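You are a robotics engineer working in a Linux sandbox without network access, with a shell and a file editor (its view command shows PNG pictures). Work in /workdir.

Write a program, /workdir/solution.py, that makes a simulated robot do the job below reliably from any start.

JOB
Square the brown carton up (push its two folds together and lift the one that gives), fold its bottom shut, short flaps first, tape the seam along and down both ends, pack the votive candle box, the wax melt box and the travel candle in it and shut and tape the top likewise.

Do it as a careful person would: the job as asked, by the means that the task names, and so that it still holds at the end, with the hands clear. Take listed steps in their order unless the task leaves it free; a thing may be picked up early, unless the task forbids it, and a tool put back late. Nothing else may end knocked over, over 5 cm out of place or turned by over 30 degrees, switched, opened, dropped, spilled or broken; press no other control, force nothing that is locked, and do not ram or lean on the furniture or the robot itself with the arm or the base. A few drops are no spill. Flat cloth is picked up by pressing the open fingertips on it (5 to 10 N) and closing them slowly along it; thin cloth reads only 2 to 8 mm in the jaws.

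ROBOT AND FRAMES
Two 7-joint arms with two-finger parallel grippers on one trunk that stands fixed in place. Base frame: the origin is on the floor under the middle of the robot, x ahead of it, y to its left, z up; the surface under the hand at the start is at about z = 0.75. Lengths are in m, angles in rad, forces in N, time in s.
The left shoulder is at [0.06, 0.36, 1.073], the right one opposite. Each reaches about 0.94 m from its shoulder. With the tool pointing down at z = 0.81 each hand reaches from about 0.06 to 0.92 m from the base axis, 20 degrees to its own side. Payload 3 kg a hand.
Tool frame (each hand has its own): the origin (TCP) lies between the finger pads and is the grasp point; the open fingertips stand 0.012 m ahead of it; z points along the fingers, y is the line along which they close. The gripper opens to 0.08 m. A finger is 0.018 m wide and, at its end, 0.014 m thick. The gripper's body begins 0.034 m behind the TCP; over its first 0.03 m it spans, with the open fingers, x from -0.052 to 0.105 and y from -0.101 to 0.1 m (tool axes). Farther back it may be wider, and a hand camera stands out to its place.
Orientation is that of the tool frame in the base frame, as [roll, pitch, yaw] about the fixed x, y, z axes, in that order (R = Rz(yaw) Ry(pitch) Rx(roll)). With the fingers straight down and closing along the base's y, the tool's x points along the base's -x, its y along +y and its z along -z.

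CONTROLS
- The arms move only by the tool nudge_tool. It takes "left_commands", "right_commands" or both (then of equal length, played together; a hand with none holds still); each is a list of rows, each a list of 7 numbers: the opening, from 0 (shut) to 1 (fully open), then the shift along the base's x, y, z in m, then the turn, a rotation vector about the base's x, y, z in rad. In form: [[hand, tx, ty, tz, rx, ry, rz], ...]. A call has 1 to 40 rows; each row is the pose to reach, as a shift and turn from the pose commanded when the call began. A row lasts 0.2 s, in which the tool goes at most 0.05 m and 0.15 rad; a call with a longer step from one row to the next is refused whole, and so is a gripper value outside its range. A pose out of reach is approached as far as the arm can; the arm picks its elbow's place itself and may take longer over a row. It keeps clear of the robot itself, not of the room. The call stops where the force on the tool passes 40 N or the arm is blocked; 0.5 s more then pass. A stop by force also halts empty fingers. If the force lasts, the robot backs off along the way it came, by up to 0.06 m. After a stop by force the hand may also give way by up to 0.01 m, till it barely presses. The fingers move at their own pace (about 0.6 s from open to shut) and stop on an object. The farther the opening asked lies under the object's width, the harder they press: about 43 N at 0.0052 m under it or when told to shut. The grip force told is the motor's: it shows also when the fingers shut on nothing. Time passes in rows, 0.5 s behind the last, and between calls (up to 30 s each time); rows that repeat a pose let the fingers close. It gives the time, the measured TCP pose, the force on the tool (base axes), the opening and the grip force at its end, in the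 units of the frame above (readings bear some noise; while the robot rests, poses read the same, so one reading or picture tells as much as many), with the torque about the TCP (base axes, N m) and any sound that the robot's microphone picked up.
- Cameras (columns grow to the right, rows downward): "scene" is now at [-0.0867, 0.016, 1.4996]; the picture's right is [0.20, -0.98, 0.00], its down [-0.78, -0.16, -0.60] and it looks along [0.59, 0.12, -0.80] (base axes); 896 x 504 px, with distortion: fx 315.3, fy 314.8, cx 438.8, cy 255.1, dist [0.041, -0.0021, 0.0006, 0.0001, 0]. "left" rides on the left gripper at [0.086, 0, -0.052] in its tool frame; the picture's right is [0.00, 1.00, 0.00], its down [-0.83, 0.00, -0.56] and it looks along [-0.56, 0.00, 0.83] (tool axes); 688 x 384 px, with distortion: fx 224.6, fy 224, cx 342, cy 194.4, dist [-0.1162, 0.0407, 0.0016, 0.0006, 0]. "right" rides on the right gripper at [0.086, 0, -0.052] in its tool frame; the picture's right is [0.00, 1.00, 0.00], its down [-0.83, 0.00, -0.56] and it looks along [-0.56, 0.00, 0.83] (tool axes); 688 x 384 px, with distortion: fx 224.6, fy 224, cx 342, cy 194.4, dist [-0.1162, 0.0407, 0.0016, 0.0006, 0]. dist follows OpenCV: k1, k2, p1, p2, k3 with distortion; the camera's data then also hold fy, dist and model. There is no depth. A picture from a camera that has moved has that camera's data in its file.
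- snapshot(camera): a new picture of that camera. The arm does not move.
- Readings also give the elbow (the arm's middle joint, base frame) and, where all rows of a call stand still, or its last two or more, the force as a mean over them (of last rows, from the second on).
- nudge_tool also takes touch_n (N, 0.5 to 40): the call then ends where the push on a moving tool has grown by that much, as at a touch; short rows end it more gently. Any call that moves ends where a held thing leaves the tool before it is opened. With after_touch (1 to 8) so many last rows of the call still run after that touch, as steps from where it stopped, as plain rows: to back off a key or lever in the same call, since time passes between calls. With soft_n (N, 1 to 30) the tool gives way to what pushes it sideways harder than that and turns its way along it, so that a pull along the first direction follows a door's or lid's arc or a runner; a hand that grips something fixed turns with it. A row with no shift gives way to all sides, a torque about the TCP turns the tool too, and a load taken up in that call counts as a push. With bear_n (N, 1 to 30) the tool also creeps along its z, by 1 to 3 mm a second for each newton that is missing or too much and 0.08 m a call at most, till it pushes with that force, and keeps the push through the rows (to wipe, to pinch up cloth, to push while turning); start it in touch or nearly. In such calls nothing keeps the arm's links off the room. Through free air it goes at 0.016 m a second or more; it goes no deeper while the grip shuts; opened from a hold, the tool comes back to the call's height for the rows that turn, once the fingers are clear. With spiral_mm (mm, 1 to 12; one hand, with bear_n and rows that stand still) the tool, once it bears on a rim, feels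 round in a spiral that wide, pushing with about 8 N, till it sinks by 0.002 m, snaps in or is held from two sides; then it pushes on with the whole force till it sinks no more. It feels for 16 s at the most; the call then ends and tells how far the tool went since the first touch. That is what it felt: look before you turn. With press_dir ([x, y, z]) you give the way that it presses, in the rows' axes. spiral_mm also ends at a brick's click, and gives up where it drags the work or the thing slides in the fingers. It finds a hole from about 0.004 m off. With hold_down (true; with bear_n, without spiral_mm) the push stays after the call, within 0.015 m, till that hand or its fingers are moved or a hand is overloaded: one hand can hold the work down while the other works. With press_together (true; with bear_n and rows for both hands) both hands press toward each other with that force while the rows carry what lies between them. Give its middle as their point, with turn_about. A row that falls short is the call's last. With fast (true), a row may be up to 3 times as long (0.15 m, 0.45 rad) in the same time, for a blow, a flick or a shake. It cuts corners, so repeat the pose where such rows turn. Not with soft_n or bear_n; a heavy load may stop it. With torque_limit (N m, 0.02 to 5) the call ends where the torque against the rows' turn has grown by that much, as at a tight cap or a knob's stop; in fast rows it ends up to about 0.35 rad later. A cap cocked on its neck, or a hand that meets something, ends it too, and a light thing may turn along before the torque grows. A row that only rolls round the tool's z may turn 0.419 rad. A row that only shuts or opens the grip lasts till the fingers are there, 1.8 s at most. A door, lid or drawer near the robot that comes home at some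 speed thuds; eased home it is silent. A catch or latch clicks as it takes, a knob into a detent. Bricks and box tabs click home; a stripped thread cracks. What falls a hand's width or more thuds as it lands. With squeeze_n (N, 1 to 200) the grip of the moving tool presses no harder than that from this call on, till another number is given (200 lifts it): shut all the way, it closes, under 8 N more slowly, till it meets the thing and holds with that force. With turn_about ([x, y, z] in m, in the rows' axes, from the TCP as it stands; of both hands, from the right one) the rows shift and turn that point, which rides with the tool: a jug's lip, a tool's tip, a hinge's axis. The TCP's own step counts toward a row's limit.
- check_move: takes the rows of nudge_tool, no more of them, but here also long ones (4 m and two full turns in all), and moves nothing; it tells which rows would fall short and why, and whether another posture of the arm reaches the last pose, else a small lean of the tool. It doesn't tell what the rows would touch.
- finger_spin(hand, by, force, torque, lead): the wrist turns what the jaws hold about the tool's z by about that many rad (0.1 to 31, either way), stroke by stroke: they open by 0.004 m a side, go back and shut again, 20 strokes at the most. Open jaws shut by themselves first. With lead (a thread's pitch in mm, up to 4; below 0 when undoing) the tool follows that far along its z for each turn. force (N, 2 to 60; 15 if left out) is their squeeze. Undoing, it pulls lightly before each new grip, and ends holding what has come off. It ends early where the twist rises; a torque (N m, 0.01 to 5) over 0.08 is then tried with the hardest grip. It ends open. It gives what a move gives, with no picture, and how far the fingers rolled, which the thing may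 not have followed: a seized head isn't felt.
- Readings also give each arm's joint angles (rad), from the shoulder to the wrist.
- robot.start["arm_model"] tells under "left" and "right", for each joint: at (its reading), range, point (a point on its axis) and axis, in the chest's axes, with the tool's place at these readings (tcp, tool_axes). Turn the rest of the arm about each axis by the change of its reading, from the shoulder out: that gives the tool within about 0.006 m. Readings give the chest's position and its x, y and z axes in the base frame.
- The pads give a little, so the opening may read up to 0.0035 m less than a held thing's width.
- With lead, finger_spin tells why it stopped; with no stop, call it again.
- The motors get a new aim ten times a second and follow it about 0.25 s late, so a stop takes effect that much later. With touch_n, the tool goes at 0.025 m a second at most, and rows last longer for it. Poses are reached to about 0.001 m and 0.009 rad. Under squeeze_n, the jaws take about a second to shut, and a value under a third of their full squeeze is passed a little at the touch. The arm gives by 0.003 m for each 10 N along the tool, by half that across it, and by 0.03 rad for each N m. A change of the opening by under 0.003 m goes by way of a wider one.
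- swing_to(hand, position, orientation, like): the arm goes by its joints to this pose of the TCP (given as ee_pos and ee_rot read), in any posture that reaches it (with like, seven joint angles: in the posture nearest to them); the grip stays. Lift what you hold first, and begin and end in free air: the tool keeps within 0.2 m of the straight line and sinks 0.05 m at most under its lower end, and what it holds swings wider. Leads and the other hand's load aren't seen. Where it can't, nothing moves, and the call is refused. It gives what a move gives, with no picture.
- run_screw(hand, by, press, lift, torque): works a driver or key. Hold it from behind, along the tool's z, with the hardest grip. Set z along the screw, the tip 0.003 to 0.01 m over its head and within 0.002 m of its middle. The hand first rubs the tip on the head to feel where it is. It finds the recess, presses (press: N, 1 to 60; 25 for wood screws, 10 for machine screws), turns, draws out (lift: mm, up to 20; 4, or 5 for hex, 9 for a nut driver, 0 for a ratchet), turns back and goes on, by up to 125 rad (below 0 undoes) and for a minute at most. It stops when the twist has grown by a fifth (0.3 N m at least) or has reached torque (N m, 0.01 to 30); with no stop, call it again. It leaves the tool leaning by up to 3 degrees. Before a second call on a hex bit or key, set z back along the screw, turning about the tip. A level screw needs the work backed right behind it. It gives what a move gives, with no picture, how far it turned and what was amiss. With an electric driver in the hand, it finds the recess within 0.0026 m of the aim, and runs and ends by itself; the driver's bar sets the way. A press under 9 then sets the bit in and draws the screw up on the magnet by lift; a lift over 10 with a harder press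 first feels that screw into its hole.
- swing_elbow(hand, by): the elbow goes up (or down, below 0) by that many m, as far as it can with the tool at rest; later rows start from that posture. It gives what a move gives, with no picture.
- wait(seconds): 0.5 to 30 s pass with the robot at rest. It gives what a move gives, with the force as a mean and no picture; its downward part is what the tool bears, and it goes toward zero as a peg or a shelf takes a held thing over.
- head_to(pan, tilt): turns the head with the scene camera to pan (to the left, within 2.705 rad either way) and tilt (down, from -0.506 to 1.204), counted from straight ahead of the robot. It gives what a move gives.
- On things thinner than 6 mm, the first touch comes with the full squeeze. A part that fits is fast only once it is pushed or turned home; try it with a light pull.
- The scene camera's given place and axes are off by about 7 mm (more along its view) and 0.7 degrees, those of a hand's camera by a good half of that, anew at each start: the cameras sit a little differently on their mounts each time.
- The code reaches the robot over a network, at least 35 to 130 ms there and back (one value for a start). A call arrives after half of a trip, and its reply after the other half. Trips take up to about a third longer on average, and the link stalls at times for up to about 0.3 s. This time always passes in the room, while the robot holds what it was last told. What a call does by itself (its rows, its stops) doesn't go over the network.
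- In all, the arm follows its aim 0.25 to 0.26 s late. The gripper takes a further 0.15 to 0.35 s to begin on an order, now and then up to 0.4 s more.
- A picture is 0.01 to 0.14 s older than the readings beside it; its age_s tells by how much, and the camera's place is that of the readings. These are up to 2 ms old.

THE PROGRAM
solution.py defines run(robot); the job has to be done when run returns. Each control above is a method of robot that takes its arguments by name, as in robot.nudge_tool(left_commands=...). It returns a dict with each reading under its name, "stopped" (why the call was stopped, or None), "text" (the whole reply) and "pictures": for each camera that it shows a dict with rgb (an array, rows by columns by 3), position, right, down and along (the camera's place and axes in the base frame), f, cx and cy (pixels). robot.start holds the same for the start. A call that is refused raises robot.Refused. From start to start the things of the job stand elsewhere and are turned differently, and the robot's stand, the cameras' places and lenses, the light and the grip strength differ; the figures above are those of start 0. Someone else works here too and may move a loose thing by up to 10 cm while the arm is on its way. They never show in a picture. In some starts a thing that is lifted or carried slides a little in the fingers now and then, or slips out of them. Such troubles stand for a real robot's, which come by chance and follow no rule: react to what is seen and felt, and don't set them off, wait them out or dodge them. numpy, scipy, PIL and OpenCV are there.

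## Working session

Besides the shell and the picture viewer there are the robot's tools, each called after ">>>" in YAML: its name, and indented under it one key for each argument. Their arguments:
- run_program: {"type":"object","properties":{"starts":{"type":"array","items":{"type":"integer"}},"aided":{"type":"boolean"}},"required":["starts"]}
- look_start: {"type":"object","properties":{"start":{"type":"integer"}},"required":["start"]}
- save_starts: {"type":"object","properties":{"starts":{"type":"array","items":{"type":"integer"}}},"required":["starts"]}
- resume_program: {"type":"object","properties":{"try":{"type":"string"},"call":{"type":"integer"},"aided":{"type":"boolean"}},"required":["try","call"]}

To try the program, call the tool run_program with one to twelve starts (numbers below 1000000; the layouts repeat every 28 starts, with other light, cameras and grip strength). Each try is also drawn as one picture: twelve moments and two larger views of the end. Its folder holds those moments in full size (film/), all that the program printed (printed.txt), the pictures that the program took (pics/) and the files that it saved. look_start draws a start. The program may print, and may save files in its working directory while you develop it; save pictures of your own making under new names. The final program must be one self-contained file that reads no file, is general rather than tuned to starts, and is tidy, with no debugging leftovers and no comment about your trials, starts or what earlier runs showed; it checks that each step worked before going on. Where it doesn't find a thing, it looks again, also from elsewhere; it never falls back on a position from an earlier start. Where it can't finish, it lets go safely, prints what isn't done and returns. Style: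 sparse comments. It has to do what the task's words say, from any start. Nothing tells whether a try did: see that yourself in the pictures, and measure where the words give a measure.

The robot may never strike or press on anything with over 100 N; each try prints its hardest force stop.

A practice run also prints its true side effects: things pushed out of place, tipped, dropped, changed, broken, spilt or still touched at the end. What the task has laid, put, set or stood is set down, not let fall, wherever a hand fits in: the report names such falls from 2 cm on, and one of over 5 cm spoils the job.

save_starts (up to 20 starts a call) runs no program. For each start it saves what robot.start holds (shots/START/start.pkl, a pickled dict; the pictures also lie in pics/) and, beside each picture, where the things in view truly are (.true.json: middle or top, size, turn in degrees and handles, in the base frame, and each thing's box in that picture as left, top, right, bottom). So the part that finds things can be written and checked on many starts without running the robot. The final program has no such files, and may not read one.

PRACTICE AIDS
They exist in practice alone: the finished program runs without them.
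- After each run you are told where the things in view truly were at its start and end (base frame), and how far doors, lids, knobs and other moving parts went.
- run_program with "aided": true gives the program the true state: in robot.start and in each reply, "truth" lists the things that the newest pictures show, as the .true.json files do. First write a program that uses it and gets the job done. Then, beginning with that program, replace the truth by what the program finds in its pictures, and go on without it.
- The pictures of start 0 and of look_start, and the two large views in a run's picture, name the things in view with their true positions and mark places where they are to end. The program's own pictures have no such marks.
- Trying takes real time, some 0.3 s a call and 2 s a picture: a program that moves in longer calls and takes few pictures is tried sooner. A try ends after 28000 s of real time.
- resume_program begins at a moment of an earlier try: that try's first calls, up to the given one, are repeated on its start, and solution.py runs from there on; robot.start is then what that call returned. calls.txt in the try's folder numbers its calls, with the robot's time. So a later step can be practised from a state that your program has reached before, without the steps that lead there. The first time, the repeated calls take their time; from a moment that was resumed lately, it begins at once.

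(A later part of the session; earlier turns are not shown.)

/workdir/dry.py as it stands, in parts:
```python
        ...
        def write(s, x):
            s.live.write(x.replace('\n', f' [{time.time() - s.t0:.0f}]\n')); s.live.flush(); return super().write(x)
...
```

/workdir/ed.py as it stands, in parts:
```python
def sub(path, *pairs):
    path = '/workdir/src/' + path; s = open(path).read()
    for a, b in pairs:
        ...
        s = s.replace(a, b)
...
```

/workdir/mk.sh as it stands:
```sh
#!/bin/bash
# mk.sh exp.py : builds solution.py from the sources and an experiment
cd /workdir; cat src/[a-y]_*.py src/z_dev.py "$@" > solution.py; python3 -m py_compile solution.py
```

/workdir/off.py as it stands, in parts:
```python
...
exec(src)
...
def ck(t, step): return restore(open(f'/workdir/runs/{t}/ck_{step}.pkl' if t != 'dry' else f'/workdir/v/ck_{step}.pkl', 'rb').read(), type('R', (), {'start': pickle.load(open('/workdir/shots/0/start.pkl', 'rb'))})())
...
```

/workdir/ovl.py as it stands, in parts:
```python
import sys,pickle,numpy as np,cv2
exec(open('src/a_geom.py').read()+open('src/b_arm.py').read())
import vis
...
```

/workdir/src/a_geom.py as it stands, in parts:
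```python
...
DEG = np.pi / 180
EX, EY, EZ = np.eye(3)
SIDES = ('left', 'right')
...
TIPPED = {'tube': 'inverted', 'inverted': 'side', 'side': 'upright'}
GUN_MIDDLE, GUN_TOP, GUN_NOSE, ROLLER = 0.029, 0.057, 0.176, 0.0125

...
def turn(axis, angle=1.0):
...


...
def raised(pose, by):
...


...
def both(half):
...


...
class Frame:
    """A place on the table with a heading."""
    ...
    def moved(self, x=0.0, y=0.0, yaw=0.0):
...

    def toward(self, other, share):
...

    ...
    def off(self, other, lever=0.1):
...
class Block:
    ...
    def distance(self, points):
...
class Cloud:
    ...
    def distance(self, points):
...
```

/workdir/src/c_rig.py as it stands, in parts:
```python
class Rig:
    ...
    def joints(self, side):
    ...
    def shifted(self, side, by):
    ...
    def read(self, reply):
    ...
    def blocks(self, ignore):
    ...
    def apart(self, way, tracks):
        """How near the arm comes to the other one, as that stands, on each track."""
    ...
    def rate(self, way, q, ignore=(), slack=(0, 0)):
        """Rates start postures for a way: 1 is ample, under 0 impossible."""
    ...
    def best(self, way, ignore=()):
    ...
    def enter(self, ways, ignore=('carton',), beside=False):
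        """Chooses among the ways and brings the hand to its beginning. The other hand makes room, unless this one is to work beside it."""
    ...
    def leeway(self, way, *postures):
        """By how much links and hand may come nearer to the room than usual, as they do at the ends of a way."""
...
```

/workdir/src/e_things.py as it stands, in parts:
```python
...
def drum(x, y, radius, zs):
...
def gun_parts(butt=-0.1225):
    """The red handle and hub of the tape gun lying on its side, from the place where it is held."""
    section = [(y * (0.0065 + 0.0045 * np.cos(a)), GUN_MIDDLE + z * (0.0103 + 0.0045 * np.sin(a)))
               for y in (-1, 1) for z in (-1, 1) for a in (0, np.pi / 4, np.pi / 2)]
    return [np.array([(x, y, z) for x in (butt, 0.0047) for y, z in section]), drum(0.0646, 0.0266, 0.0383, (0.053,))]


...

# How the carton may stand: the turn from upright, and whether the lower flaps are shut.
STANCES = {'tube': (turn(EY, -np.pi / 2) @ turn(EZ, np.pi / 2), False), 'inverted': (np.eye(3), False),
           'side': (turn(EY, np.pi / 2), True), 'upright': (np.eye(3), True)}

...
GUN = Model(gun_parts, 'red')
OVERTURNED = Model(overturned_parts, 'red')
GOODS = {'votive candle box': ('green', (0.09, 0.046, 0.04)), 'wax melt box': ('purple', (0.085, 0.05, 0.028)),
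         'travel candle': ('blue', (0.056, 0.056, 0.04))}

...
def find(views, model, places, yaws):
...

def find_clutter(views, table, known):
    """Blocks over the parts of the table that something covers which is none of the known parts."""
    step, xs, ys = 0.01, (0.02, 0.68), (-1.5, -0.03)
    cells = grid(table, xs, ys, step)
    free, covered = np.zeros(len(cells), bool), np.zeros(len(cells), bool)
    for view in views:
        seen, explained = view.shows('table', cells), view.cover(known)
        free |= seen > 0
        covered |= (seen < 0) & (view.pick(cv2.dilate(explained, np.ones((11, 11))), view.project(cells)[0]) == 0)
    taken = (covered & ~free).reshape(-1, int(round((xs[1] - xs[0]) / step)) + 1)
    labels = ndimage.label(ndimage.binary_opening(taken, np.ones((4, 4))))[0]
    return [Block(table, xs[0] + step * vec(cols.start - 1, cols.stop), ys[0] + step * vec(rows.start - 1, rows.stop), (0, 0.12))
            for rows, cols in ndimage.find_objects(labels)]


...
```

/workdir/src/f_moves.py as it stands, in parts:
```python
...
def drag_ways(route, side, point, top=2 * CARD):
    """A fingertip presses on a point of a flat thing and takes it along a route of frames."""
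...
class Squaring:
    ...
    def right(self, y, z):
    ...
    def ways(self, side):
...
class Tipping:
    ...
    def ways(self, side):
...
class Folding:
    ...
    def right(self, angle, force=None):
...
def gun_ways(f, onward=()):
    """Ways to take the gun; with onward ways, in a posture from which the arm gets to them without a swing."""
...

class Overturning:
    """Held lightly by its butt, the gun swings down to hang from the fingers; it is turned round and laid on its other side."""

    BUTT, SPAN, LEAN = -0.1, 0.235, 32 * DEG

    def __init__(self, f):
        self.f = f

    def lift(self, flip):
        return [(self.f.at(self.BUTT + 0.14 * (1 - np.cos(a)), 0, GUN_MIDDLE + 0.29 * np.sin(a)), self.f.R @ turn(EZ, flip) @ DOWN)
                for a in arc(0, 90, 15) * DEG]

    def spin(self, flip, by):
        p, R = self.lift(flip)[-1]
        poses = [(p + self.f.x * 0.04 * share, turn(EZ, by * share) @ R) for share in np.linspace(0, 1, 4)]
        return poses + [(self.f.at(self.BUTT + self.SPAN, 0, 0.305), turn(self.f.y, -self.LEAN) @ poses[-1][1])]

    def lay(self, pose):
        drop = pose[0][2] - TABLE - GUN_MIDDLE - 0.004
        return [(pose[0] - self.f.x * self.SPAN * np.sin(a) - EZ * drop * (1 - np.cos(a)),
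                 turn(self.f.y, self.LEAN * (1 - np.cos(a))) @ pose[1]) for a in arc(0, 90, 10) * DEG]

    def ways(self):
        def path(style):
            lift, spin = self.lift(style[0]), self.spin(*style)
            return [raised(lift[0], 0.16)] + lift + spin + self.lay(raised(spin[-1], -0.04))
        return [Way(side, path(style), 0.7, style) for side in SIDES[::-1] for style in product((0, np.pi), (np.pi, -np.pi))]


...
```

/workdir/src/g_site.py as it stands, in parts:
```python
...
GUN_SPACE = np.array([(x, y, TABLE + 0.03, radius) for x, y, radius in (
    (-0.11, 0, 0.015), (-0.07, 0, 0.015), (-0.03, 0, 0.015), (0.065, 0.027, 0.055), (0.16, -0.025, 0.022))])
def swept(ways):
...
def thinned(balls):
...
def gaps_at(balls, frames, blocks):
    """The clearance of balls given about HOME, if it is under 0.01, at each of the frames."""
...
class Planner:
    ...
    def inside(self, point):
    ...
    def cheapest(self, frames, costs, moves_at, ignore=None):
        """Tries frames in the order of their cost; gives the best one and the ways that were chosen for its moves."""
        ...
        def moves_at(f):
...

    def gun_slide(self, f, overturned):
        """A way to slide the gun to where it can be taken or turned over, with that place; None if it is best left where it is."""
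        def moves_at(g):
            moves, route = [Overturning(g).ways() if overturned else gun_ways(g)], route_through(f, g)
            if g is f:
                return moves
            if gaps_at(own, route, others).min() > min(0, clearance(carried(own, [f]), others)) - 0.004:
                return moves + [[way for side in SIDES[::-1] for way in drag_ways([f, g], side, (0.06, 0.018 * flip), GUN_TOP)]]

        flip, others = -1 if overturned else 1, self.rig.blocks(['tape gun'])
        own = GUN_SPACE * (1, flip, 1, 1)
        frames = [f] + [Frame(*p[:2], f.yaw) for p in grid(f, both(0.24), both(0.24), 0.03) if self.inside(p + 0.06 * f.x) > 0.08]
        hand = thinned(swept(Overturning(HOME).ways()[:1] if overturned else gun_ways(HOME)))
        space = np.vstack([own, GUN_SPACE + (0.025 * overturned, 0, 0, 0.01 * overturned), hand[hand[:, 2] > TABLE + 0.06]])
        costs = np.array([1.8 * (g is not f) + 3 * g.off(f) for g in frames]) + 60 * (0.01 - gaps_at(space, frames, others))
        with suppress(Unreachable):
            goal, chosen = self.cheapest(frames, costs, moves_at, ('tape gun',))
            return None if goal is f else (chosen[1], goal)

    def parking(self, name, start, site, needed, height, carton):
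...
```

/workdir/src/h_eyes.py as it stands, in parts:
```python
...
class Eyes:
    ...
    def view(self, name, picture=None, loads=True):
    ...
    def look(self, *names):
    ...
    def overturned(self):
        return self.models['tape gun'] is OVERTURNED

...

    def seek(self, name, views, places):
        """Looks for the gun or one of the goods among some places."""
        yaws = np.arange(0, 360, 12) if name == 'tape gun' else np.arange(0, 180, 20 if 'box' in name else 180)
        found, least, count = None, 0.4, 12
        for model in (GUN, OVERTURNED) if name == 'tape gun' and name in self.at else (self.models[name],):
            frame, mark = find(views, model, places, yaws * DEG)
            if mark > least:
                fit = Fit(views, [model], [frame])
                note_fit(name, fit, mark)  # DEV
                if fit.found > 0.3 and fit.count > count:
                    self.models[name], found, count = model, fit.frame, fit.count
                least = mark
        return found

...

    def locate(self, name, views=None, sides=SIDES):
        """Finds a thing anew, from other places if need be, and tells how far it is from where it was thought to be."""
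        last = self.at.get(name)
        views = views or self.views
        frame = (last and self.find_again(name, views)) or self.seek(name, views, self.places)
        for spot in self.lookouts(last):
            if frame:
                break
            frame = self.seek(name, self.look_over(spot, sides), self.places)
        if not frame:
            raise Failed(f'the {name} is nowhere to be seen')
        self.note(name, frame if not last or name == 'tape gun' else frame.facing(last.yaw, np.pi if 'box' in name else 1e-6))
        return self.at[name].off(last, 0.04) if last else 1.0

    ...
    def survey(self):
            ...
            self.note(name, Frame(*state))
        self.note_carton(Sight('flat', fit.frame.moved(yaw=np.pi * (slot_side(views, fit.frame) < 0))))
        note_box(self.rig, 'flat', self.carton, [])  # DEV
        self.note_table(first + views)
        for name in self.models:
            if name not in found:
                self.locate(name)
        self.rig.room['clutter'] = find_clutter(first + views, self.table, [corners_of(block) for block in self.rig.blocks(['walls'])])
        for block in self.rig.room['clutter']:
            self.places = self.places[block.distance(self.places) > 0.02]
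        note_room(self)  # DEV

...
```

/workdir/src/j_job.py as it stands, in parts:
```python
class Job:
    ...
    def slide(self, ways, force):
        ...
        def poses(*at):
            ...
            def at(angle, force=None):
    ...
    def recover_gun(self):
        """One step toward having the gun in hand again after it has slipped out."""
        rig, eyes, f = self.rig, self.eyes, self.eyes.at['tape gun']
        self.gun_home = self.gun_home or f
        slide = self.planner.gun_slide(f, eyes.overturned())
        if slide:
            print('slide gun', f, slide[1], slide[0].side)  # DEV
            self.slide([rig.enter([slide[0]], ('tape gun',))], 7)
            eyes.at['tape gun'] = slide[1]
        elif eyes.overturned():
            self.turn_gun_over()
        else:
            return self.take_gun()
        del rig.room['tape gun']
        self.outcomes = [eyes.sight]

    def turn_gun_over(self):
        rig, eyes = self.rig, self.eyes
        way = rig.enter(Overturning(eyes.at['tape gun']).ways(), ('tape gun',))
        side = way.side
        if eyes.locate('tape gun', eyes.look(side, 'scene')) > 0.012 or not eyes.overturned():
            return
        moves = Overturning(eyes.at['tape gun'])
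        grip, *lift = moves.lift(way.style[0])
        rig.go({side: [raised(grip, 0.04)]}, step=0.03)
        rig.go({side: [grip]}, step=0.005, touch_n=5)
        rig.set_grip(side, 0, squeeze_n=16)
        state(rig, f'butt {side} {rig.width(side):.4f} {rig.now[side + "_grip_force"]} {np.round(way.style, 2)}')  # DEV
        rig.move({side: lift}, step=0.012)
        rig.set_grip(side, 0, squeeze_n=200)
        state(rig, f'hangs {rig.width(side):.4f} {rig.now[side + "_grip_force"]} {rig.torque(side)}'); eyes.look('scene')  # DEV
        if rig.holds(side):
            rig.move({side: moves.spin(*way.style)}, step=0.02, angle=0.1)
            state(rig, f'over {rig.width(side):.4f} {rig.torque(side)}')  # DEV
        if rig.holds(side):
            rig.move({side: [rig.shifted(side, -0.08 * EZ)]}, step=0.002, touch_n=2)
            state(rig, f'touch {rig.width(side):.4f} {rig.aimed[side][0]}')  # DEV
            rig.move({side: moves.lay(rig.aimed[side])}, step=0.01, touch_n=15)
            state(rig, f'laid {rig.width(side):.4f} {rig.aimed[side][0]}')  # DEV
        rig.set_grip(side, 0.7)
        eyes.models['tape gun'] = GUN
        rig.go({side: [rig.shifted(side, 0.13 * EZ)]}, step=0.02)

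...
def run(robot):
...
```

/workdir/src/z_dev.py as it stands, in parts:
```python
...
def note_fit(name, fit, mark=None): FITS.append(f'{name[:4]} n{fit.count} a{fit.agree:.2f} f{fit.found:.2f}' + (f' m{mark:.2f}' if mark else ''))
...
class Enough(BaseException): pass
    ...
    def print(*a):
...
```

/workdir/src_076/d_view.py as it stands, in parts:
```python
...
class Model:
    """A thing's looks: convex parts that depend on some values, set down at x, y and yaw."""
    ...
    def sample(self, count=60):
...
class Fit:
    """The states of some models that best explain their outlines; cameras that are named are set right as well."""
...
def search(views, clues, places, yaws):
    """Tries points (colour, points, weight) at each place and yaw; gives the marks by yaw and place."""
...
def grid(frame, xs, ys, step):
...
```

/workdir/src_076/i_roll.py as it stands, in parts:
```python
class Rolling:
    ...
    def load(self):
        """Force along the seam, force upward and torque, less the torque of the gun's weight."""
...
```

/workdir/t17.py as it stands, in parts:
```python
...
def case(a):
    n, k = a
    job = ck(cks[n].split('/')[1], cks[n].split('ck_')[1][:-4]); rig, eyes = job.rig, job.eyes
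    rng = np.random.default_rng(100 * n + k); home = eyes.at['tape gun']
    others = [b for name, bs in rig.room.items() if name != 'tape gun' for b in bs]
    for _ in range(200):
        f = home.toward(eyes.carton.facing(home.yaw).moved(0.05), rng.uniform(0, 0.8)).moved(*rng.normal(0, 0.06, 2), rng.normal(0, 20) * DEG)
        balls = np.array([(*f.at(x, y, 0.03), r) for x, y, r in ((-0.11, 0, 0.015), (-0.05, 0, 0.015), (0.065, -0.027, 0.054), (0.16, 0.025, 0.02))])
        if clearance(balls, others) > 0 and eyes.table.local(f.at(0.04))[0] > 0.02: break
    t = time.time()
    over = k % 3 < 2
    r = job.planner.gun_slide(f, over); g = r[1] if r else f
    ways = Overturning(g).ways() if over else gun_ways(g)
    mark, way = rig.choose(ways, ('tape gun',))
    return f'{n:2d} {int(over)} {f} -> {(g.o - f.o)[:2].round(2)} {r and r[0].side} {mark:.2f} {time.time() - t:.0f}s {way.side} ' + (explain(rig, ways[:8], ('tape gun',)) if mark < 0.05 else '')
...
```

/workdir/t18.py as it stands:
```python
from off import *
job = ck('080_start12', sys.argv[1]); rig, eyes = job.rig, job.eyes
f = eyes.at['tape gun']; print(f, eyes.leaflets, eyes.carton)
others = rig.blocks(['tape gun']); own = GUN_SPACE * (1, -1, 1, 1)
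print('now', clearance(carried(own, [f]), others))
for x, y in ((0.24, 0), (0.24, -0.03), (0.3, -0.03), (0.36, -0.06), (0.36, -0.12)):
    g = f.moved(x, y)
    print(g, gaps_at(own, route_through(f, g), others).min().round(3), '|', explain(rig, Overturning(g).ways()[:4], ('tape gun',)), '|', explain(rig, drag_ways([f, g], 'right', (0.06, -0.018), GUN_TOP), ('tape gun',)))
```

```bash
cd /workdir && python - <<'EOF'
from ed import sub
s = open('src/g_site.py').read()
a, b = s.index('        def moves_at(g):'), s.index('        hand = thinned(swept(Overturning')
s = s[:a] + '''        def moves_at(g):
            slides = [way for side in SIDES[::-1] for way in drag_ways([f, g], side, (0.06, 0.018 * flip), GUN_TOP)]
            return [slides] * (g is not f) + [Overturning(g).ways() if overturned else gun_ways(g)]

        flip, others = -1 if overturned else 1, self.rig.blocks(['tape gun'])
        own = GUN_SPACE * (1, flip, 1, 1)
        frames = [Frame(*p[:2], f.yaw) for p in grid(f, both(0.42), both(0.42), 0.028) if self.inside(p + 0.06 * f.x) > 0.08]
        gaps = np.array([gaps_at(own, [f.toward(g, share) for g in frames], others) for share in np.linspace(0, 1, 7)])
        frames = [f] + [g for g, gap in zip(frames, gaps.min(0)) if gap > min(0, gaps[0, 0]) - 0.004]
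''' + s[b:]
open('src/g_site.py', 'w').write(s)
sub('g_site.py', ("(chosen[1], goal)", "(chosen[0], goal)"))
sub('j_job.py', ("[rig.shifted(side, -0.08 * EZ)]}, step=0.002, touch_n=2)", "[rig.shifted(side, -0.07 * EZ)]}, step=0.002, touch_n=4)"))
sub('f_moves.py', ("self.SPAN, 0, 0.305)", "self.SPAN, 0, 0.295)"))
EOF
cat >> t18.py <<'EOF'
t = time.time(); r = job.planner.gun_slide(f, True); print(r and r[1], time.time() - t)
EOF
python t18.py 12recover_gun | tail -1; OMP_NUM_THREADS=1 timeout 570 python t17.py 3 2>&1 | awk '{ if ($0 ~ /cart|q[0-9]|--|S /) print; else n++ } END {print n, "fine"}'
```

```text
(0.7280, -0.2027, 270.8) 2.7430272102355957
54 fine
```

```bash
cd /workdir && cat rs.sh; ./rs.sh 080_start12 12recover_gun seal
```

```text
#!/bin/bash
# rs.sh TRY STEP [STOP-BEFORE[,..]|-] [extra.py]: builds solution.py that goes on from a checkpoint
cd /workdir; python3 - "$@" <<'P'
import sys,base64,zlib,pickle
t,step=sys.argv[1:3]; last=sys.argv[3].split(',') if len(sys.argv)>3 and sys.argv[3]!='-' else []
d=open(f'runs/{t}/ck_{step}.pkl','rb').read()
print('call',pickle.loads(d)[0])
extra=open(sys.argv[4]).read() if len(sys.argv)>4 else "def go(job): job.work()\n"
open('exp/resume.py','w').write(f"import base64, zlib\nresumed = True\nLAST[:] = {last!r}\nCK = zlib.decompress(base64.b64decode({base64.b64encode(zlib.compress(d))!r}))\n{extra}\ndef run(robot):\n    job = restore(CK, robot); guarded(job, lambda: go(job))\n")
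P
./mk.sh exp/resume.py
call 164
```

>>> resume_program:
  try: "080_start12"
  call: 164
  aided: true

```text
start 12: the program ran to its end; ended at 301 s after 57 calls; force stops 0; side effects: none; picture: runs/081_start12/film.png
truly, at the start (base frame, m): votive candle box middle [0.391, 0.373, 0.77], turned 87.0 degrees; brown carton inside top [0.521, 0.225, 0.823], turned -115.0 degrees; wax melt box middle [0.457, 0.522, 0.764], turned 69.0 degrees; travel candle middle [0.657, 0.455, 0.77], turned 174.0 degrees; brown carton back wall middle [0.5, 0.081, 0.761], turned to 178.0 degrees (shut 90.0, open 0.0); brown carton back bottom flap middle [0.424, 0.117, 0.761], turned to 0.0 degrees (shut 90.0, open 0.0); brown carton back top flap middle [0.576, 0.045, 0.761], turned to 0.0 degrees (shut 90.0, open 0.0); red tape gun middle [0.484, -0.12, 0.779], turned 6.0 degrees; brown carton front bottom flap middle [0.484, 0.243, 0.752], turned to 0.0 degrees (shut 90.0, open 0.0); brown carton left wall middle [0.572, 0.235, 0.758], turned to 2.0 degrees (shut 90.0, open 0.0); brown carton front top flap middle [0.635, 0.172, 0.752], turned to 0.0 degrees (shut 90.0, open 0.0); brown carton left bottom flap middle [0.5, 0.269, 0.758], turned to 0.0 degrees (shut 90.0, open 0.0); brown carton left top flap middle [0.645, 0.2, 0.758], turned to 0.0 degrees (shut 90.0, open 0.0); carton leaflet middle [0.808, 0.204, 0.883], turned -91.0 degrees
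truly, at the end (base frame, m): brown carton middle [0.481, 0.163, 0.869], turned -179.0 degrees; votive candle box middle [0.391, 0.373, 0.77], turned 87.0 degrees; brown carton inside top [0.482, 0.091, 0.911], turned -179.0 degrees; wax melt box middle [0.457, 0.522, 0.764], turned 69.0 degrees; travel candle middle [0.657, 0.455, 0.77], turned 174.0 degrees; brown carton back bottom flap middle [0.477, 0.048, 0.939], turned to 52.6 degrees (shut 90.0, open 0.0); brown carton front bottom flap middle [0.481, 0.135, 0.939], turned to 52.6 degrees (shut 90.0, open 0.0); brown carton right bottom flap middle [0.413, 0.089, 0.914], turned to 88.6 degrees (shut 90.0, open 0.0); brown carton back wall middle [0.478, 0.019, 0.869], turned to 92.4 degrees (shut 90.0, open 0.0); brown carton left bottom flap middle [0.546, 0.094, 0.914], turned to 88.6 degrees (shut 90.0, open 0.0); brown carton right wall middle [0.377, 0.089, 0.869], turned to 87.6 degrees (shut 90.0, open 0.0); brown carton left wall middle [0.581, 0.093, 0.869], turned to 87.6 degrees (shut 90.0, open 0.0); brown carton back top flap middle [0.478, 0.019, 0.785], turned to 0.1 degrees (shut 90.0, open 0.0); brown carton front top flap middle [0.481, 0.162, 0.785], turned to 1.6 degrees (shut 90.0, open 0.0); brown carton right top flap middle [0.377, 0.09, 0.789], turned to -0.0 degrees (shut 90.0, open 0.0); brown carton left top flap middle [0.581, 0.093, 0.789], turned to 0.3 degrees (shut 90.0, open 0.0)
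truly, parts that move: brown carton back wall turns from 90 (shut) to 0 (open) degrees: 178 at the start, 45 to 178 on the way, 92.4 at the end; brown carton back bottom flap turns from 90 (shut) to 0 (open) degrees: 0 at the start, -1.7 to 90.4 on the way, 52.6 at the end; brown carton back top flap turns from 90 (shut) to 0 (open) degrees: 0 at the start, -0.9 to 1.4 on the way, 0.1 at the end; brown carton front bottom flap turns from 90 (shut) to 0 (open) degrees: 0 at the start, -1.2 to 90.3 on the way, 52.6 at the end; brown carton left wall turns from 90 (shut) to 0 (open) degrees: 2 at the start, 2 to 135 on the way, 87.6 at the end; brown carton front top flap turns from 90 (shut) to 0 (open) degrees: 0 at the start, 0 to 2.9 on the way, 1.6 at the end; brown carton left bottom flap turns from 90 (shut) to 0 (open) degrees: 0 at the start, 0 to 106.1 on the way, 88.6 at the end; brown carton left top flap turns from 90 (shut) to 0 (open) degrees: 0 at the start, 0 to 0.4 on the way, 0.3 at the end
Trouble in recover_gun: the right hand cannot reach its place
Trouble in recover_gun: the right hand cannot reach its place
Trouble in recover_gun: the right hand cannot reach its place
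Trouble in recover_gun: the right hand cannot reach its place
Trouble in recover_gun: the right hand cannot reach its place
Trouble in recover_gun: the right hand cannot reach its place
UNDONE shutting and taping the bottom, packing the votive candle box, packing the wax melt box, packing the travel candle, shutting and taping the top, putting the tape gun back
```

```bash
cd /workdir && head -5 runs/081_start12/log.txt | cut -c1-150; printf 'def go(job):\n    job.eyes.models["tape gun"] = OVERTURNED\n    job.work()\n' > exp/over.py; ./rs.sh 080_start12 12recover_gun seal exp/over.py
```

```text
== 12recover_gun call 164 t 268
  LOW 268 right -9.00 
Trouble in recover_gun: the right hand cannot reach its place
  RETRY 268 recover_gun:2278 take_gun:2241 enter:485 
== 13review call 169 t 272
call 164
```

>>> resume_program:
  try: "080_start12"
  call: 164
  aided: true

```text
start 12: the program ran to its end; ended at 327 s after 60 calls; force stops 0; side effects: none; picture: runs/082_start12/film.png
truly, at the start (base frame, m): votive candle box middle [0.391, 0.373, 0.77], turned 87.0 degrees; brown carton inside top [0.521, 0.225, 0.823], turned -115.0 degrees; wax melt box middle [0.457, 0.522, 0.764], turned 69.0 degrees; travel candle middle [0.657, 0.455, 0.77], turned 174.0 degrees; brown carton back wall middle [0.5, 0.081, 0.761], turned to 178.0 degrees (shut 90.0, open 0.0); brown carton back bottom flap middle [0.424, 0.117, 0.761], turned to 0.0 degrees (shut 90.0, open 0.0); brown carton back top flap middle [0.576, 0.045, 0.761], turned to 0.0 degrees (shut 90.0, open 0.0); red tape gun middle [0.484, -0.12, 0.779], turned 6.0 degrees; brown carton front bottom flap middle [0.484, 0.243, 0.752], turned to 0.0 degrees (shut 90.0, open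 0.0); brown carton left wall middle [0.572, 0.235, 0.758], turned to 2.0 degrees (shut 90.0, open 0.0); brown carton front top flap middle [0.635, 0.172, 0.752], turned to 0.0 degrees (shut 90.0, open 0.0); brown carton left bottom flap middle [0.5, 0.269, 0.758], turned to 0.0 degrees (shut 90.0, open 0.0); brown carton left top flap middle [0.645, 0.2, 0.758], turned to 0.0 degrees (shut 90.0, open 0.0); carton leaflet middle [0.808, 0.204, 0.883], turned -91.0 degrees
truly, at the end (base frame, m): brown carton middle [0.481, 0.163, 0.869], turned -179.0 degrees; votive candle box middle [0.391, 0.373, 0.77], turned 87.0 degrees; brown carton inside top [0.482, 0.091, 0.911], turned -179.0 degrees; wax melt box middle [0.457, 0.522, 0.764], turned 69.0 degrees; travel candle middle [0.657, 0.455, 0.77], turned 174.0 degrees; brown carton back bottom flap middle [0.477, 0.048, 0.939], turned to 52.6 degrees (shut 90.0, open 0.0); brown carton front bottom flap middle [0.481, 0.135, 0.939], turned to 52.6 degrees (shut 90.0, open 0.0); brown carton right bottom flap middle [0.413, 0.089, 0.914], turned to 88.6 degrees (shut 90.0, open 0.0); brown carton back wall middle [0.478, 0.019, 0.869], turned to 92.4 degrees (shut 90.0, open 0.0); brown carton left bottom flap middle [0.546, 0.094, 0.914], turned to 88.6 degrees (shut 90.0, open 0.0); brown carton right wall middle [0.377, 0.089, 0.869], turned to 87.6 degrees (shut 90.0, open 0.0); brown carton left wall middle [0.581, 0.093, 0.869], turned to 87.6 degrees (shut 90.0, open 0.0); brown carton back top flap middle [0.478, 0.019, 0.785], turned to 0.1 degrees (shut 90.0, open 0.0); brown carton front top flap middle [0.481, 0.162, 0.785], turned to 1.6 degrees (shut 90.0, open 0.0); brown carton right top flap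 middle [0.377, 0.09, 0.789], turned to -0.0 degrees (shut 90.0, open 0.0); brown carton left top flap middle [0.581, 0.093, 0.789], turned to 0.3 degrees (shut 90.0, open 0.0)
truly, parts that move: brown carton back wall turns from 90 (shut) to 0 (open) degrees: 178 at the start, 92.4 to 178 on the way, 92.4 at the end; brown carton back bottom flap turns from 90 (shut) to 0 (open) degrees: 0 at the start, 0 to 52.6 on the way, 52.6 at the end; brown carton back top flap turns from 90 (shut) to 0 (open) degrees: 0 at the start, 0 to 0.1 on the way, 0.1 at the end; brown carton front bottom flap turns from 90 (shut) to 0 (open) degrees: 0 at the start, 0 to 52.6 on the way, 52.6 at the end; brown carton left wall turns from 90 (shut) to 0 (open) degrees: 2 at the start, 2 to 87.6 on the way, 87.6 at the end; brown carton front top flap turns from 90 (shut) to 0 (open) degrees: 0 at the start, 0 to 1.6 on the way, 1.6 at the end; brown carton left bottom flap turns from 90 (shut) to 0 (open) degrees: 0 at the start, 0 to 88.6 on the way, 88.6 at the end; brown carton left top flap turns from 90 (shut) to 0 (open) degrees: 0 at the start, 0 to 0.3 on the way, 0.3 at the end
Trouble in recover_gun: there is no clear way for the right arm
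Trouble in recover_gun: there is no clear way for the right arm
Trouble in recover_gun: there is no clear way for the right arm
Trouble in recover_gun: the right hand cannot reach its place
Trouble in recover_gun: the right hand cannot reach its place
Trouble in recover_gun: the right hand cannot reach its place
UNDONE shutting and taping the bottom, packing the votive candle box, packing the wax melt box, packing the travel candle, shutting and taping the top, putting the tape gun back
```

```bash
cd /workdir && head -8 runs/082_start12/log.txt | cut -c1-150; cat > t18.py <<'EOF'
from off import *
job = ck('080_start12', '12recover_gun'); rig, eyes = job.rig, job.eyes
f = eyes.at['tape gun']
way, g = job.planner.gun_slide(f, True)
marks, tracks = rig.best(way, ('tape gun',)); print(marks[:4], rig.marks[:, 0], tracks[0, 0], rig.joints('right'), way.poses[0])
print('apart', rig.apart(way, tracks[0]), 'gaps', rig.gaps(way, tracks[:1, :1]))
for by in (0, 0.1, 0.2):
    print(by, rig.rate(way._replace(poses=[way.poses[0], raised(way.poses[0], by)]), tracks[:1, 0], slack=rig.leeway(way, rig.joints('right'), tracks[0, 0]))[0], rig.marks[:, 0])
EOF
python t18.py
```

```text
== 12recover_gun call 164 t 268
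slide gun (0.7228, 0.1612, 270.8) (0.7280, -0.2027, 270.8) right
  LOW 268 right 0.16 [  1.8   0.6   0.1   0.1   1.6   1.5 100. ]
Trouble in recover_gun: there is no clear way for the right arm
  RETRY 275 recover_gun:2273 enter:494 
== 13review call 170 t 278
281 SEE inverted (0.4808, 0.0920, 0.8) err 1,1,-0.3 v 2 55 53 50 54 [inve n354 a0.85 f0.65] Bf53 Bk53 Bl89 Br89 sq88
== 14recover_gun call 175 t 281
[0.1642 0.1642 0.164  0.1638] [  1.7757   0.5713   0.1372   0.0897   1.629    1.4791 100.    ] [ 0.6192  1.0455  0.0017  0.8499 -0.0016  1.2463  0.6207] [ 0.243 -0.208  0.34   2.288  0.257  0.981 -1.175] (array([0.7057, 0.101 , 0.909 ]), array([[-1., -0.,  0.],
       [-0.,  1.,  0.],
       [ 0.,  0., -1.]]))
apart 0.07819370033108125 gaps [[0.0953]
 [0.0023]]
0 [0.7261] [  2.2078   0.5713   2.3818   1.1      2.       1.4992 100.    ]
0.1 [-0.2397] [  1.2705  -0.2397   2.3818   1.1      1.6051   1.4992 100.    ]
0.2 [-20.9765] [  0.7093  -0.0179   2.3818   1.1    -20.9765   1.4985 100.    ]
```

```bash
cd /workdir && python - <<'EOF'
from ed import sub
sub('g_site.py', ('''        with suppress(Unreachable):
            goal, chosen = self.cheapest(frames, costs, moves_at, ('tape gun',))
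            return None if goal is f else (chosen[0], goal)
''', '''        homeward = np.array([8 * g.off(home, 0) if g.off(home, 0) < f.off(home, 0) - 0.05 else np.inf for g in frames])
        for choice in (costs, moves_at), (homeward, lambda g: moves_at(g)[:1]):
            with suppress(Unreachable):
                goal, chosen = self.cheapest(frames, *choice, ('tape gun',))
                return None if goal is f else (chosen[0], goal)
'''), ('def gun_slide(self, f, overturned):', 'def gun_slide(self, f, overturned, home):'),
('"""A way to slide the gun to where it can be taken or turned over, with that place; None if it is best left where it is."""',
 '"""A way to slide the gun to where it can be handled, or else toward home, with the goal; None if it is best left as it is."""'))
sub('j_job.py', ("gun_slide(f, eyes.overturned())", "gun_slide(f, eyes.overturned(), self.gun_home)"))
EOF
sed -i 's/gun_slide(f, over)/gun_slide(f, over, home)/' t17.py; ./rs.sh 080_start12 12recover_gun seal exp/over.py
```

```text
call 164
```

>>> resume_program:
  try: "080_start12"
  call: 164

```text
start 12: the program ran to its end; ended at 457 s after 103 calls; force stops 0; side effects: none; picture: runs/083_start12/film.png
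truly, at the start (base frame, m): votive candle box middle [0.391, 0.373, 0.77], turned 87.0 degrees; brown carton inside top [0.521, 0.225, 0.823], turned -115.0 degrees; wax melt box middle [0.457, 0.522, 0.764], turned 69.0 degrees; travel candle middle [0.657, 0.455, 0.77], turned 174.0 degrees; brown carton back wall middle [0.5, 0.081, 0.761], turned to 178.0 degrees (shut 90.0, open 0.0); brown carton back bottom flap middle [0.424, 0.117, 0.761], turned to 0.0 degrees (shut 90.0, open 0.0); brown carton back top flap middle [0.576, 0.045, 0.761], turned to 0.0 degrees (shut 90.0, open 0.0); red tape gun middle [0.484, -0.12, 0.779], turned 6.0 degrees; brown carton front bottom flap middle [0.484, 0.243, 0.752], turned to 0.0 degrees (shut 90.0, open 0.0); brown carton left wall middle [0.572, 0.235, 0.758], turned to 2.0 degrees (shut 90.0, open 0.0); brown carton front top flap middle [0.635, 0.172, 0.752], turned to 0.0 degrees (shut 90.0, open 0.0); brown carton left bottom flap middle [0.5, 0.269, 0.758], turned to 0.0 degrees (shut 90.0, open 0.0); brown carton left top flap middle [0.645, 0.2, 0.758], turned to 0.0 degrees (shut 90.0, open 0.0); carton leaflet middle [0.808, 0.204, 0.883], turned -91.0 degrees
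truly, at the end (base frame, m): brown carton middle [0.481, 0.163, 0.869], turned -179.0 degrees; votive candle box middle [0.391, 0.373, 0.77], turned 87.0 degrees; brown carton inside top [0.482, 0.091, 0.911], turned -179.0 degrees; red tape gun middle [0.486, -0.12, 0.779], turned 6.0 degrees; brown carton back wall middle [0.478, 0.019, 0.869], turned to 92.4 degrees (shut 90.0, open 0.0); brown carton front bottom flap middle [0.481, 0.135, 0.939], turned to 52.6 degrees (shut 90.0, open 0.0); brown carton back bottom flap middle [0.477, 0.048, 0.939], turned to 52.6 degrees (shut 90.0, open 0.0); brown carton back top flap middle [0.478, 0.019, 0.785], turned to 0.1 degrees (shut 90.0, open 0.0); brown carton right bottom flap middle [0.413, 0.089, 0.914], turned to 88.6 degrees (shut 90.0, open 0.0); brown carton left bottom flap middle [0.546, 0.094, 0.914], turned to 88.6 degrees (shut 90.0, open 0.0); brown carton right wall middle [0.377, 0.089, 0.869], turned to 87.6 degrees (shut 90.0, open 0.0); brown carton left wall middle [0.581, 0.093, 0.869], turned to 87.6 degrees (shut 90.0, open 0.0); brown carton right top flap middle [0.377, 0.09, 0.789], turned to -0.0 degrees (shut 90.0, open 0.0); brown carton left top flap middle [0.581, 0.093, 0.789], turned to 0.3 degrees (shut 90.0, open 0.0); advent candle middle [0.45, -0.415, 0.808], turned 90.0 degrees; advent candle middle [0.505, -0.415, 0.808], turned 90.0 degrees
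truly, parts that move: brown carton back wall turns from 90 (shut) to 0 (open) degrees: 178 at the start, 92.4 to 178 on the way, 92.4 at the end; brown carton back bottom flap turns from 90 (shut) to 0 (open) degrees: 0 at the start, 0 to 52.6 on the way, 52.6 at the end; brown carton back top flap turns from 90 (shut) to 0 (open) degrees: 0 at the start, 0 to 0.1 on the way, 0.1 at the end; brown carton front bottom flap turns from 90 (shut) to 0 (open) degrees: 0 at the start, 0 to 52.6 on the way, 52.6 at the end; brown carton left wall turns from 90 (shut) to 0 (open) degrees: 2 at the start, 2 to 87.6 on the way, 87.6 at the end; brown carton front top flap turns from 90 (shut) to 0 (open) degrees: 0 at the start, 0 to 1.6 on the way, 1.6 at the end; brown carton left bottom flap turns from 90 (shut) to 0 (open) degrees: 0 at the start, 0 to 88.6 on the way, 88.6 at the end; brown carton left top flap turns from 90 (shut) to 0 (open) degrees: 0 at the start, 0 to 0.3 on the way, 0.3 at the end
Trouble in recover_gun: there is no clear way for the right arm
Trouble in recover_gun: there is no clear way for the right arm
Trouble in recover_gun: there is no clear way for the right arm
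  AUDIT 320 left limit 0.63 agility 0.36 ['leaflets -0.002']
  AUDIT 320 left limit 0.43 agility 0.21 ['leaflets -0.004']
UNDONE shutting and taping the bottom, packing the votive candle box, packing the wax melt box, packing the travel candle, shutting and taping the top
```

```bash
cd /workdir && cp -r src src_083; grep -E "slide|butt|hangs| over |touch|laid" runs/083_start12/log.txt | cut -c1-70; for d in 042_start37 057_start30 070_start31 070_start46 070_start55 050_start8; do echo "-- $d"; grep -B2 -A7 "STOP.*left the tool" runs/$d/log.txt | grep -E "picked|STOP|RETRY|SEE (voti|wax|trav)| gun " | cut -c1-100; done; grep -h "left the tool" runs/07[67]*/printed.txt | cut -c1-80
```

```text
slide gun (0.7228, 0.1612, 270.8) (0.7280, -0.2027, 270.8) right
slide gun (0.7228, 0.1612, 270.8) (0.7272, -0.1467, 270.8) right
slide gun (0.7228, 0.1612, 270.8) (0.7272, -0.1467, 270.8) right
slide gun (0.7228, 0.1612, 270.8) (0.7252, -0.0068, 270.8) left
slide gun (0.7283, -0.0009, 270.8) (0.6196, -0.2265, 270.8) right
370 butt right 0.0220 15.0 [0.   3.14] L 0,0,0 R 0,1,0  
379 hangs 0.0221 38.0 [ 0.12 -0.1   0.01] L 0,0,-1 R 0,0,-4  
388 over 0.0221 [ 0.21  0.06 -0.04] L 0,0,0 R -1,0,-4  
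391 touch 0.0221 [ 0.6173 -0.3603  1.0238] L 0,0,1 R 1,0,-4  
407 laid 0.0217 [ 0.6311 -0.1257  0.783 ] L 0,1,-1 R 0,1,0  
-- 042_start37
-- 057_start30
-- 070_start31
666 SEE voti (0.7789, -0.1390, 134.9) err -3,1,-0.1 [voti n104 a0.89 f0.87]
672 picked votive candle box 0.0455 right [3.1 0.  0. ] L 0,1,0 R -1,0,0 B= Tf-47 Tk-46 sq87 @-0,-0,
  STOP 675.7 stopped in row 7 (right hand): the held thing left the tool; the commanded pose is now 
  RETRY 676 pack:2220 move_goods:2168 go:362 
688 SEE voti (0.7939, -0.1313, 137.2) err 2,2,0.2 [voti n85 a0.98 f0.91]
699 SEE voti (0.7893, -0.1325, 137.3) err -3,0,0.3 [voti n110 a0.93 f0.92]
-- 070_start46
856 SEE trav (0.5610, 0.5015, -1.9) err 0,-3,0.0 [trav n77 a0.80 f0.80]
863 picked travel candle 0.0539 left [5.5 0.  0. ] L 0,1,0 R 1,0,0 B= Tf-47 sq87 @-0,1,-0.3
  STOP 866.0 stopped in row 7 (left hand): the held thing left the tool; the commanded pose is now t
  RETRY 866 pack:2220 move_goods:2168 go:362 
876 SEE trav (0.5474, 0.4655, -1.9) err -2,-0,-0.0 [trav n45 a1.00 f0.63]
885 SEE trav (0.5493, 0.4631, -1.9) err 0,-3,-0.0 [trav n81 a0.86 f0.84]
-- 070_start55
590 SEE voti (0.4285, 0.4711, 139.6) err -0,-1,-0.4 [voti n79 a0.91 f0.72]
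595 picked votive candle box 0.0457 left [0 0 0] L 1,0,1 R 0,0,0 Bk90 Bl90 Tk-47 sq87 @0,-1,2.4
  STOP 597.1 stopped in row 2 (left hand): the held thing left the tool; the commanded pose is now t
  RETRY 597 pack:2220 move_goods:2167 go:362 
612 SEE voti (0.4290, 0.4668, 137.8) err -0,-4,-2.2 [voti n24 a1.00 f1.00]
620 SEE voti (0.4332, 0.4685, 140.1) err 4,-2,0.1 [voti n78 a0.81 f0.75]
-- 050_start8
  STOP 336.9 stopped in row 8 (right hand): the held thing left the tool; the commanded pose is now 
Trouble in pack: stopped in row 8 (left hand): the held thing left the tool; the
Trouble in pack: stopped in row 7 (left hand): the held thing left the tool; the
Trouble in pack: stopped in row 7 (right hand): the held thing left the tool; th
Trouble in lay_gun: stopped in row 25 (right hand): the held thing left the tool
Trouble in pack: stopped in row 8 (left hand): the held thing left the tool; thegrep: runs/042_start37/log.txt: No such file or directory
```

```bash
cd /workdir && python - <<'EOF'
from ed import sub
sub('e_things.py', ('''

# How the carton may stand''', '''

def on_edge_parts():
    """The handle when the gun stands on its roll and butt, with the steel plate to the right."""
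    return [(gun_parts()[0] - (*HUB, GUN_MIDDLE)) @ (turn(EY, -21 * DEG) @ turn(EX, -np.pi / 2)).T + (HUB[0], 0, ROLL)]


# How the carton may stand'''), ("drum(0.0646, 0.0266, 0.0383", "drum(*HUB, 0.0383"),
("OVERTURNED = Model(overturned_parts, 'red')\n", "OVERTURNED = Model(overturned_parts, 'red')\nON_EDGE = Model(on_edge_parts, 'red')\n"))
sub('a_geom.py', ("GUN_MIDDLE, GUN_TOP, GUN_NOSE, ROLLER = 0.029, 0.057, 0.176, 0.0125", "GUN_MIDDLE, GUN_TOP, GUN_NOSE, ROLLER, ROLL, HUB = 0.029, 0.057, 0.176, 0.0125, 0.054, (0.0646, 0.0266)"))
EOF
cat > t19.py <<'EOF'
from off import *
from PIL import Image
def pic(p):
    d = json.load(open(p[:-4] + '.json')); d['rgb'] = np.array(Image.open(p).convert('RGB')); return d
import subprocess
for t, c, t0, t1 in (('078_start3', '1turn_gun_over', 47, 49), ('080_start0', '12recover_gun', 256, 260), ('080_start0', '14recover_gun', 272, 275), ('080_start0', '16recover_gun', 325, 328), ('080_start12', '12recover_gun', 266, 269), ('080_start16', '12recover_gun', 247, 250), ('080_start16', '14recover_gun', 305, 308)):
    job = ck(t, c); eyes = job.eyes
    files = subprocess.run(['python', 'pp.py', t, str(t0), str(t1), 'scene', 'left', 'right'], capture_output=True, text=True).stdout.split()[:3]
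    views = [eyes.view(p.split('_')[-1][:-4], pic(p)) for p in files]
    print(t, c, len(views), eyes.at['tape gun'])
    for block in job.rig.room['clutter']: eyes.places = eyes.places[block.distance(eyes.places) > 0.02]
    for n in 'GUN', 'OVERTURNED', 'ON_EDGE':
        m = globals()[n]; f, mark = find(views, m, eyes.places, np.arange(0, 360, 12) * DEG); fit = Fit(views, [m], [f])
        print('   ', n[:4], fit.frame, f'm{mark:.2f} n{fit.count} a{fit.agree:.2f} f{fit.found:.2f}')
EOF
python t19.py
```

```text
078_start3 1turn_gun_over 3 (0.2125, -0.8030, 67.7)
    GUN (0.3378, -0.4681, 84.6) m0.51 n35 a0.38 f0.15
    OVER (0.1639, -0.9192, 247.1) m0.57 n19 a0.86 f0.45
    ON_E (0.3670, -0.5119, 300.9) m0.69 n90 a0.84 f0.66
080_start0 12recover_gun 3 (0.4801, 0.0066, 2.2)
    GUN (0.2912, -0.7006, 178.8) m0.54 n6 a0.67 f0.15
    OVER (0.4801, 0.0067, 2.2) m0.49 n89 a0.75 f0.50
    ON_E (0.2643, -0.7102, 11.6) m0.49 n8 a0.62 f0.44
080_start0 14recover_gun 3 (0.4206, -0.0775, -3.7)
    GUN (0.2722, -0.6524, 177.2) m0.43 n6 a0.55 f0.15
    OVER (0.4258, -0.0785, -3.2) m0.47 n80 a0.85 f0.54
    ON_E (0.2623, -0.7004, 8.3) m0.51 n6 a0.55 f0.33
080_start0 16recover_gun 3 (0.5211, -0.1830, 216.9)
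    GUN (0.4384, -0.2950, 25.5) m0.76 n76 a0.96 f0.92
    OVER (0.4231, -0.2757, 49.9) m0.80 n26 a0.46 f0.38
    ON_E (0.4206, -0.2761, 46.1) m0.93 n30 a0.68 f0.68
080_start12 12recover_gun 3 (0.7228, 0.1612, 270.8)
    GUN (0.2741, -0.6482, 127.7) m0.61 n3 a0.43 f0.08
    OVER (0.7228, 0.1613, 270.8) m0.62 n121 a0.81 f0.62
    ON_E (0.2780, -0.6588, 9.9) m0.87 n5 a0.62 f0.28
080_start16 12recover_gun 3 (0.5254, -0.1659, 310.4)
    GUN (0.3738, -0.7169, 158.8) m0.52 n5 a0.56 f0.13
    OVER (0.5254, -0.1659, 310.4) m0.60 n90 a0.87 f0.66
    ON_E (0.4437, -0.0801, 132.7) m0.48 n40 a0.69 f0.35
080_start16 14recover_gun 3 (0.5271, -0.1685, 312.3)
    GUN (0.5271, -0.1685, 312.3) m0.53 n109 a0.96 f0.70
    OVER (0.5450, -0.1437, 331.6) m0.43 n33 a0.46 f0.23
    ON_E (0.5947, -0.1675, 94.4) m0.54 n15 a0.54 f0.29
```

```bash
cd /workdir && python - <<'EOF'
from ed import sub
s = open('src/h_eyes.py').read()
a, b = s.index('    def seek(self'), s.index('    def locate(self')
s = s[:a] + '''    def recognise(self, name, views, frames_for, found=0.3, agree=0.0):
        """The frame at which a thing's outline fits best, if it fits well enough; the gun may have fallen on any side."""
        models, least = ((GUN, OVERTURNED, ON_EDGE), 25) if name == 'tape gun' and name in self.at else ((self.models[name],), 12)
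        fits = [(Fit(views, [model], [frame]), model) for model in models for frame in frames_for(model)]
        for fit, model in fits: note_fit({id(OVERTURNED): 'over', id(ON_EDGE): 'edge'}.get(id(model), name), fit)  # DEV
        fits = [(fit, model) for fit, model in fits if fit.found > found and fit.agree > agree and fit.count > least]
        if fits:
            fit, self.models[name] = max(fits, key=lambda pair: pair[0].count * pair[0].agree * (1.2 if pair[1] is GUN else 1))
            return fit.frame

    def seek(self, name, views, places):
        """Looks for the gun or one of the goods among some places."""
        yaws = np.arange(0, 360, 12) if name == 'tape gun' else np.arange(0, 180, 20 if 'box' in name else 180)
        return self.recognise(name, views, lambda model: likely_places(views, model, places, yaws * DEG))

    def find_again(self, name, views):
        """Finds a thing where it was, or near by; what has fallen may have gone farther."""
        last, reach = self.at[name], both(0.14 if name in self.rig.room else 0.28)
        return self.recognise(name, views, lambda model: [last], 0.55, 0.75) or self.seek(name, views, grid(last, reach, reach, 0.012))

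''' + s[b:]
open('src/h_eyes.py', 'w').write(s)
sub('h_eyes.py', ('''        for block in self.rig.room['clutter']:
            self.places = self.places[block.distance(self.places) > 0.02]
''', ''))
sub('e_things.py', ('''def find_clutter(''', '''def likely_places(views, model, places, yaws):
    marks, found = search(views, [(model.inside, model.sample(), 1)], places, yaws), []
    while marks.max() > 0.38 and len(found) < 3:
        k, i = np.unravel_index(np.argmax(marks), marks.shape)
        found.append(Frame(*places[i, :2], yaws[k]))
        marks[:, np.linalg.norm(places - places[i], axis=1) < 0.06] = 0
    return found


def find_clutter('''))
sub('j_job.py', ('''        slide = self.planner.gun_slide(f, eyes.overturned(), self.gun_home)
        if slide:
            print('slide gun', f, slide[1], slide[0].side)  # DEV
            self.slide([rig.enter([slide[0]], ('tape gun',))], 7)
            eyes.at['tape gun'] = slide[1]
''', '''        slide = gun_topple(f) if eyes.models['tape gun'] is ON_EDGE else self.planner.gun_slide(f, eyes.overturned(), self.gun_home)
        if slide:
            print('slide gun', f, slide[1], slide[0][0].side)  # DEV
            way = rig.enter(slide[0], ('tape gun',))
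            if eyes.locate('tape gun', eyes.look(way.side, 'scene')) > 0.012:
                return
            self.slide([way], 7)
            eyes.at['tape gun'] = slide[1]
'''))
sub('h_eyes.py', ("return self.models['tape gun'] is OVERTURNED", "return self.models['tape gun'] is not GUN"))
sub('g_site.py', ("(chosen[0], goal)", "(chosen[:1], goal)"), ('"""A way to slide the gun', '"""Ways to slide the gun'))
sub('f_moves.py', ('''class Overturning:''', '''def gun_topple(f):
    """Ways to draw the top of a gun that stands on edge to its plate's side, with the place where it will lie."""
    ways = [way for side in SIDES[::-1] for way in drag_ways([f, f.moved(0, -0.06)], side, (HUB[0], 0), 2 * ROLL)]
    return ways, f.moved(0, -0.1, -21 * DEG)


class Overturning:'''))
sub('j_job.py', ("> 0.012 or not eyes.overturned():\n            return\n        moves = Overturning", "> 0.012 or eyes.models['tape gun'] is not OVERTURNED:\n            return\n        moves = Overturning"),
 ("        eyes.models['tape gun'] = GUN\n", ""))
EOF
./rs.sh 078_start3 0review plan
```

```text
call 18
```

>>> resume_program:
  try: "078_start3"
  call: 18

```text
start 3: the program ran to its end; ended at 132 s after 57 calls; force stops 0; side effects: none; picture: runs/084_start3/film.png
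truly, at the start (base frame, m): votive candle box middle [0.69, -0.083, 0.77], turned 49.0 degrees; brown carton inside top [0.652, -0.237, 0.823], turned -149.0 degrees; wax melt box middle [0.84, -0.074, 0.764], turned -21.0 degrees; travel candle middle [0.868, -0.179, 0.77], turned -136.0 degrees; brown carton back wall middle [0.554, -0.345, 0.761], turned to 178.0 degrees (shut 90.0, open 0.0); brown carton back top flap middle [0.597, -0.417, 0.761], turned to 0.0 degrees (shut 90.0, open 0.0); brown carton back bottom flap middle [0.511, -0.273, 0.761], turned to 0.0 degrees (shut 90.0, open 0.0); brown carton right bottom flap middle [0.487, -0.292, 0.754], turned to -0.0 degrees (shut 90.0, open 0.0); brown carton front top flap middle [0.717, -0.345, 0.752], turned to 0.0 degrees (shut 90.0, open 0.0); brown carton left wall middle [0.7, -0.258, 0.758], turned to 2.0 degrees (shut 90.0, open 0.0); brown carton front bottom flap middle [0.631, -0.201, 0.752], turned to 0.0 degrees (shut 90.0, open 0.0); brown carton left top flap middle [0.741, -0.326, 0.758], turned to 0.0 degrees (shut 90.0, open 0.0); brown carton left bottom flap middle [0.659, -0.189, 0.758], turned to 0.0 degrees (shut 90.0, open 0.0); carton leaflet middle [0.867, -0.469, 0.883], turned -120.0 degrees; red tape gun middle [0.467, -0.668, 0.779], turned -48.0 degrees
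truly, at the end (base frame, m): votive candle box middle [0.69, -0.083, 0.77], turned 49.0 degrees; brown carton inside top [0.652, -0.237, 0.823], turned -149.0 degrees; wax melt box middle [0.84, -0.074, 0.764], turned -21.0 degrees; travel candle middle [0.868, -0.179, 0.77], turned -136.0 degrees; red tape gun middle [0.467, -0.668, 0.779], turned -48.0 degrees; advent candle middle [0.275, -0.793, 0.808], turned 45.0 degrees; advent candle middle [0.237, -0.753, 0.808], turned 45.0 degrees; candle block middle [0.236, -0.754, 0.765], turned -135.0 degrees; advent candle middle [0.198, -0.714, 0.808], turned 45.0 degrees; brown carton right top flap middle [0.569, -0.429, 0.754], turned to -0.0 degrees (shut 90.0, open 0.0); brown carton back top flap middle [0.597, -0.417, 0.761], turned to 0.0 degrees (shut 90.0, open 0.0); brown carton right wall middle [0.528, -0.361, 0.754], turned to 2.0 degrees (shut 90.0, open 0.0); brown carton back wall middle [0.554, -0.345, 0.761], turned to 178.0 degrees (shut 90.0, open 0.0); candle cup middle [0.076, -0.786, 0.778], turned 45.0 degrees; brown carton back bottom flap middle [0.511, -0.273, 0.761], turned to 0.0 degrees (shut 90.0, open 0.0); candle cup middle [0.04, -0.823, 0.778], turned 45.0 degrees
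truly, parts that move: brown carton back wall turns from 90 (shut) to 0 (open) degrees: 178 at the start, 178 to 178 on the way, 178 at the end; brown carton back top flap turns from 90 (shut) to 0 (open) degrees: 0 at the start, 0 to 0 on the way, 0 at the end; brown carton back bottom flap turns from 90 (shut) to 0 (open) degrees: 0 at the start, 0 to 0 on the way, 0 at the end; brown carton right bottom flap turns from 90 (shut) to 0 (open) degrees: -0 at the start, -0 to -0 on the way, -0 at the end; brown carton front top flap turns from 90 (shut) to 0 (open) degrees: 0 at the start, 0 to 0 on the way, 0 at the end; brown carton left wall turns from 90 (shut) to 0 (open) degrees: 2 at the start, 2 to 2 on the way, 2 at the end; brown carton front bottom flap turns from 90 (shut) to 0 (open) degrees: 0 at the start, 0 to 0 on the way, 0 at the end; brown carton left top flap turns from 90 (shut) to 0 (open) degrees: 0 at the start, 0 to 0 on the way, 0 at the end
UNDONE squaring the carton up, shutting and taping the bottom, packing the votive candle box, packing the wax melt box, packing the travel candle, shutting and taping the top
```

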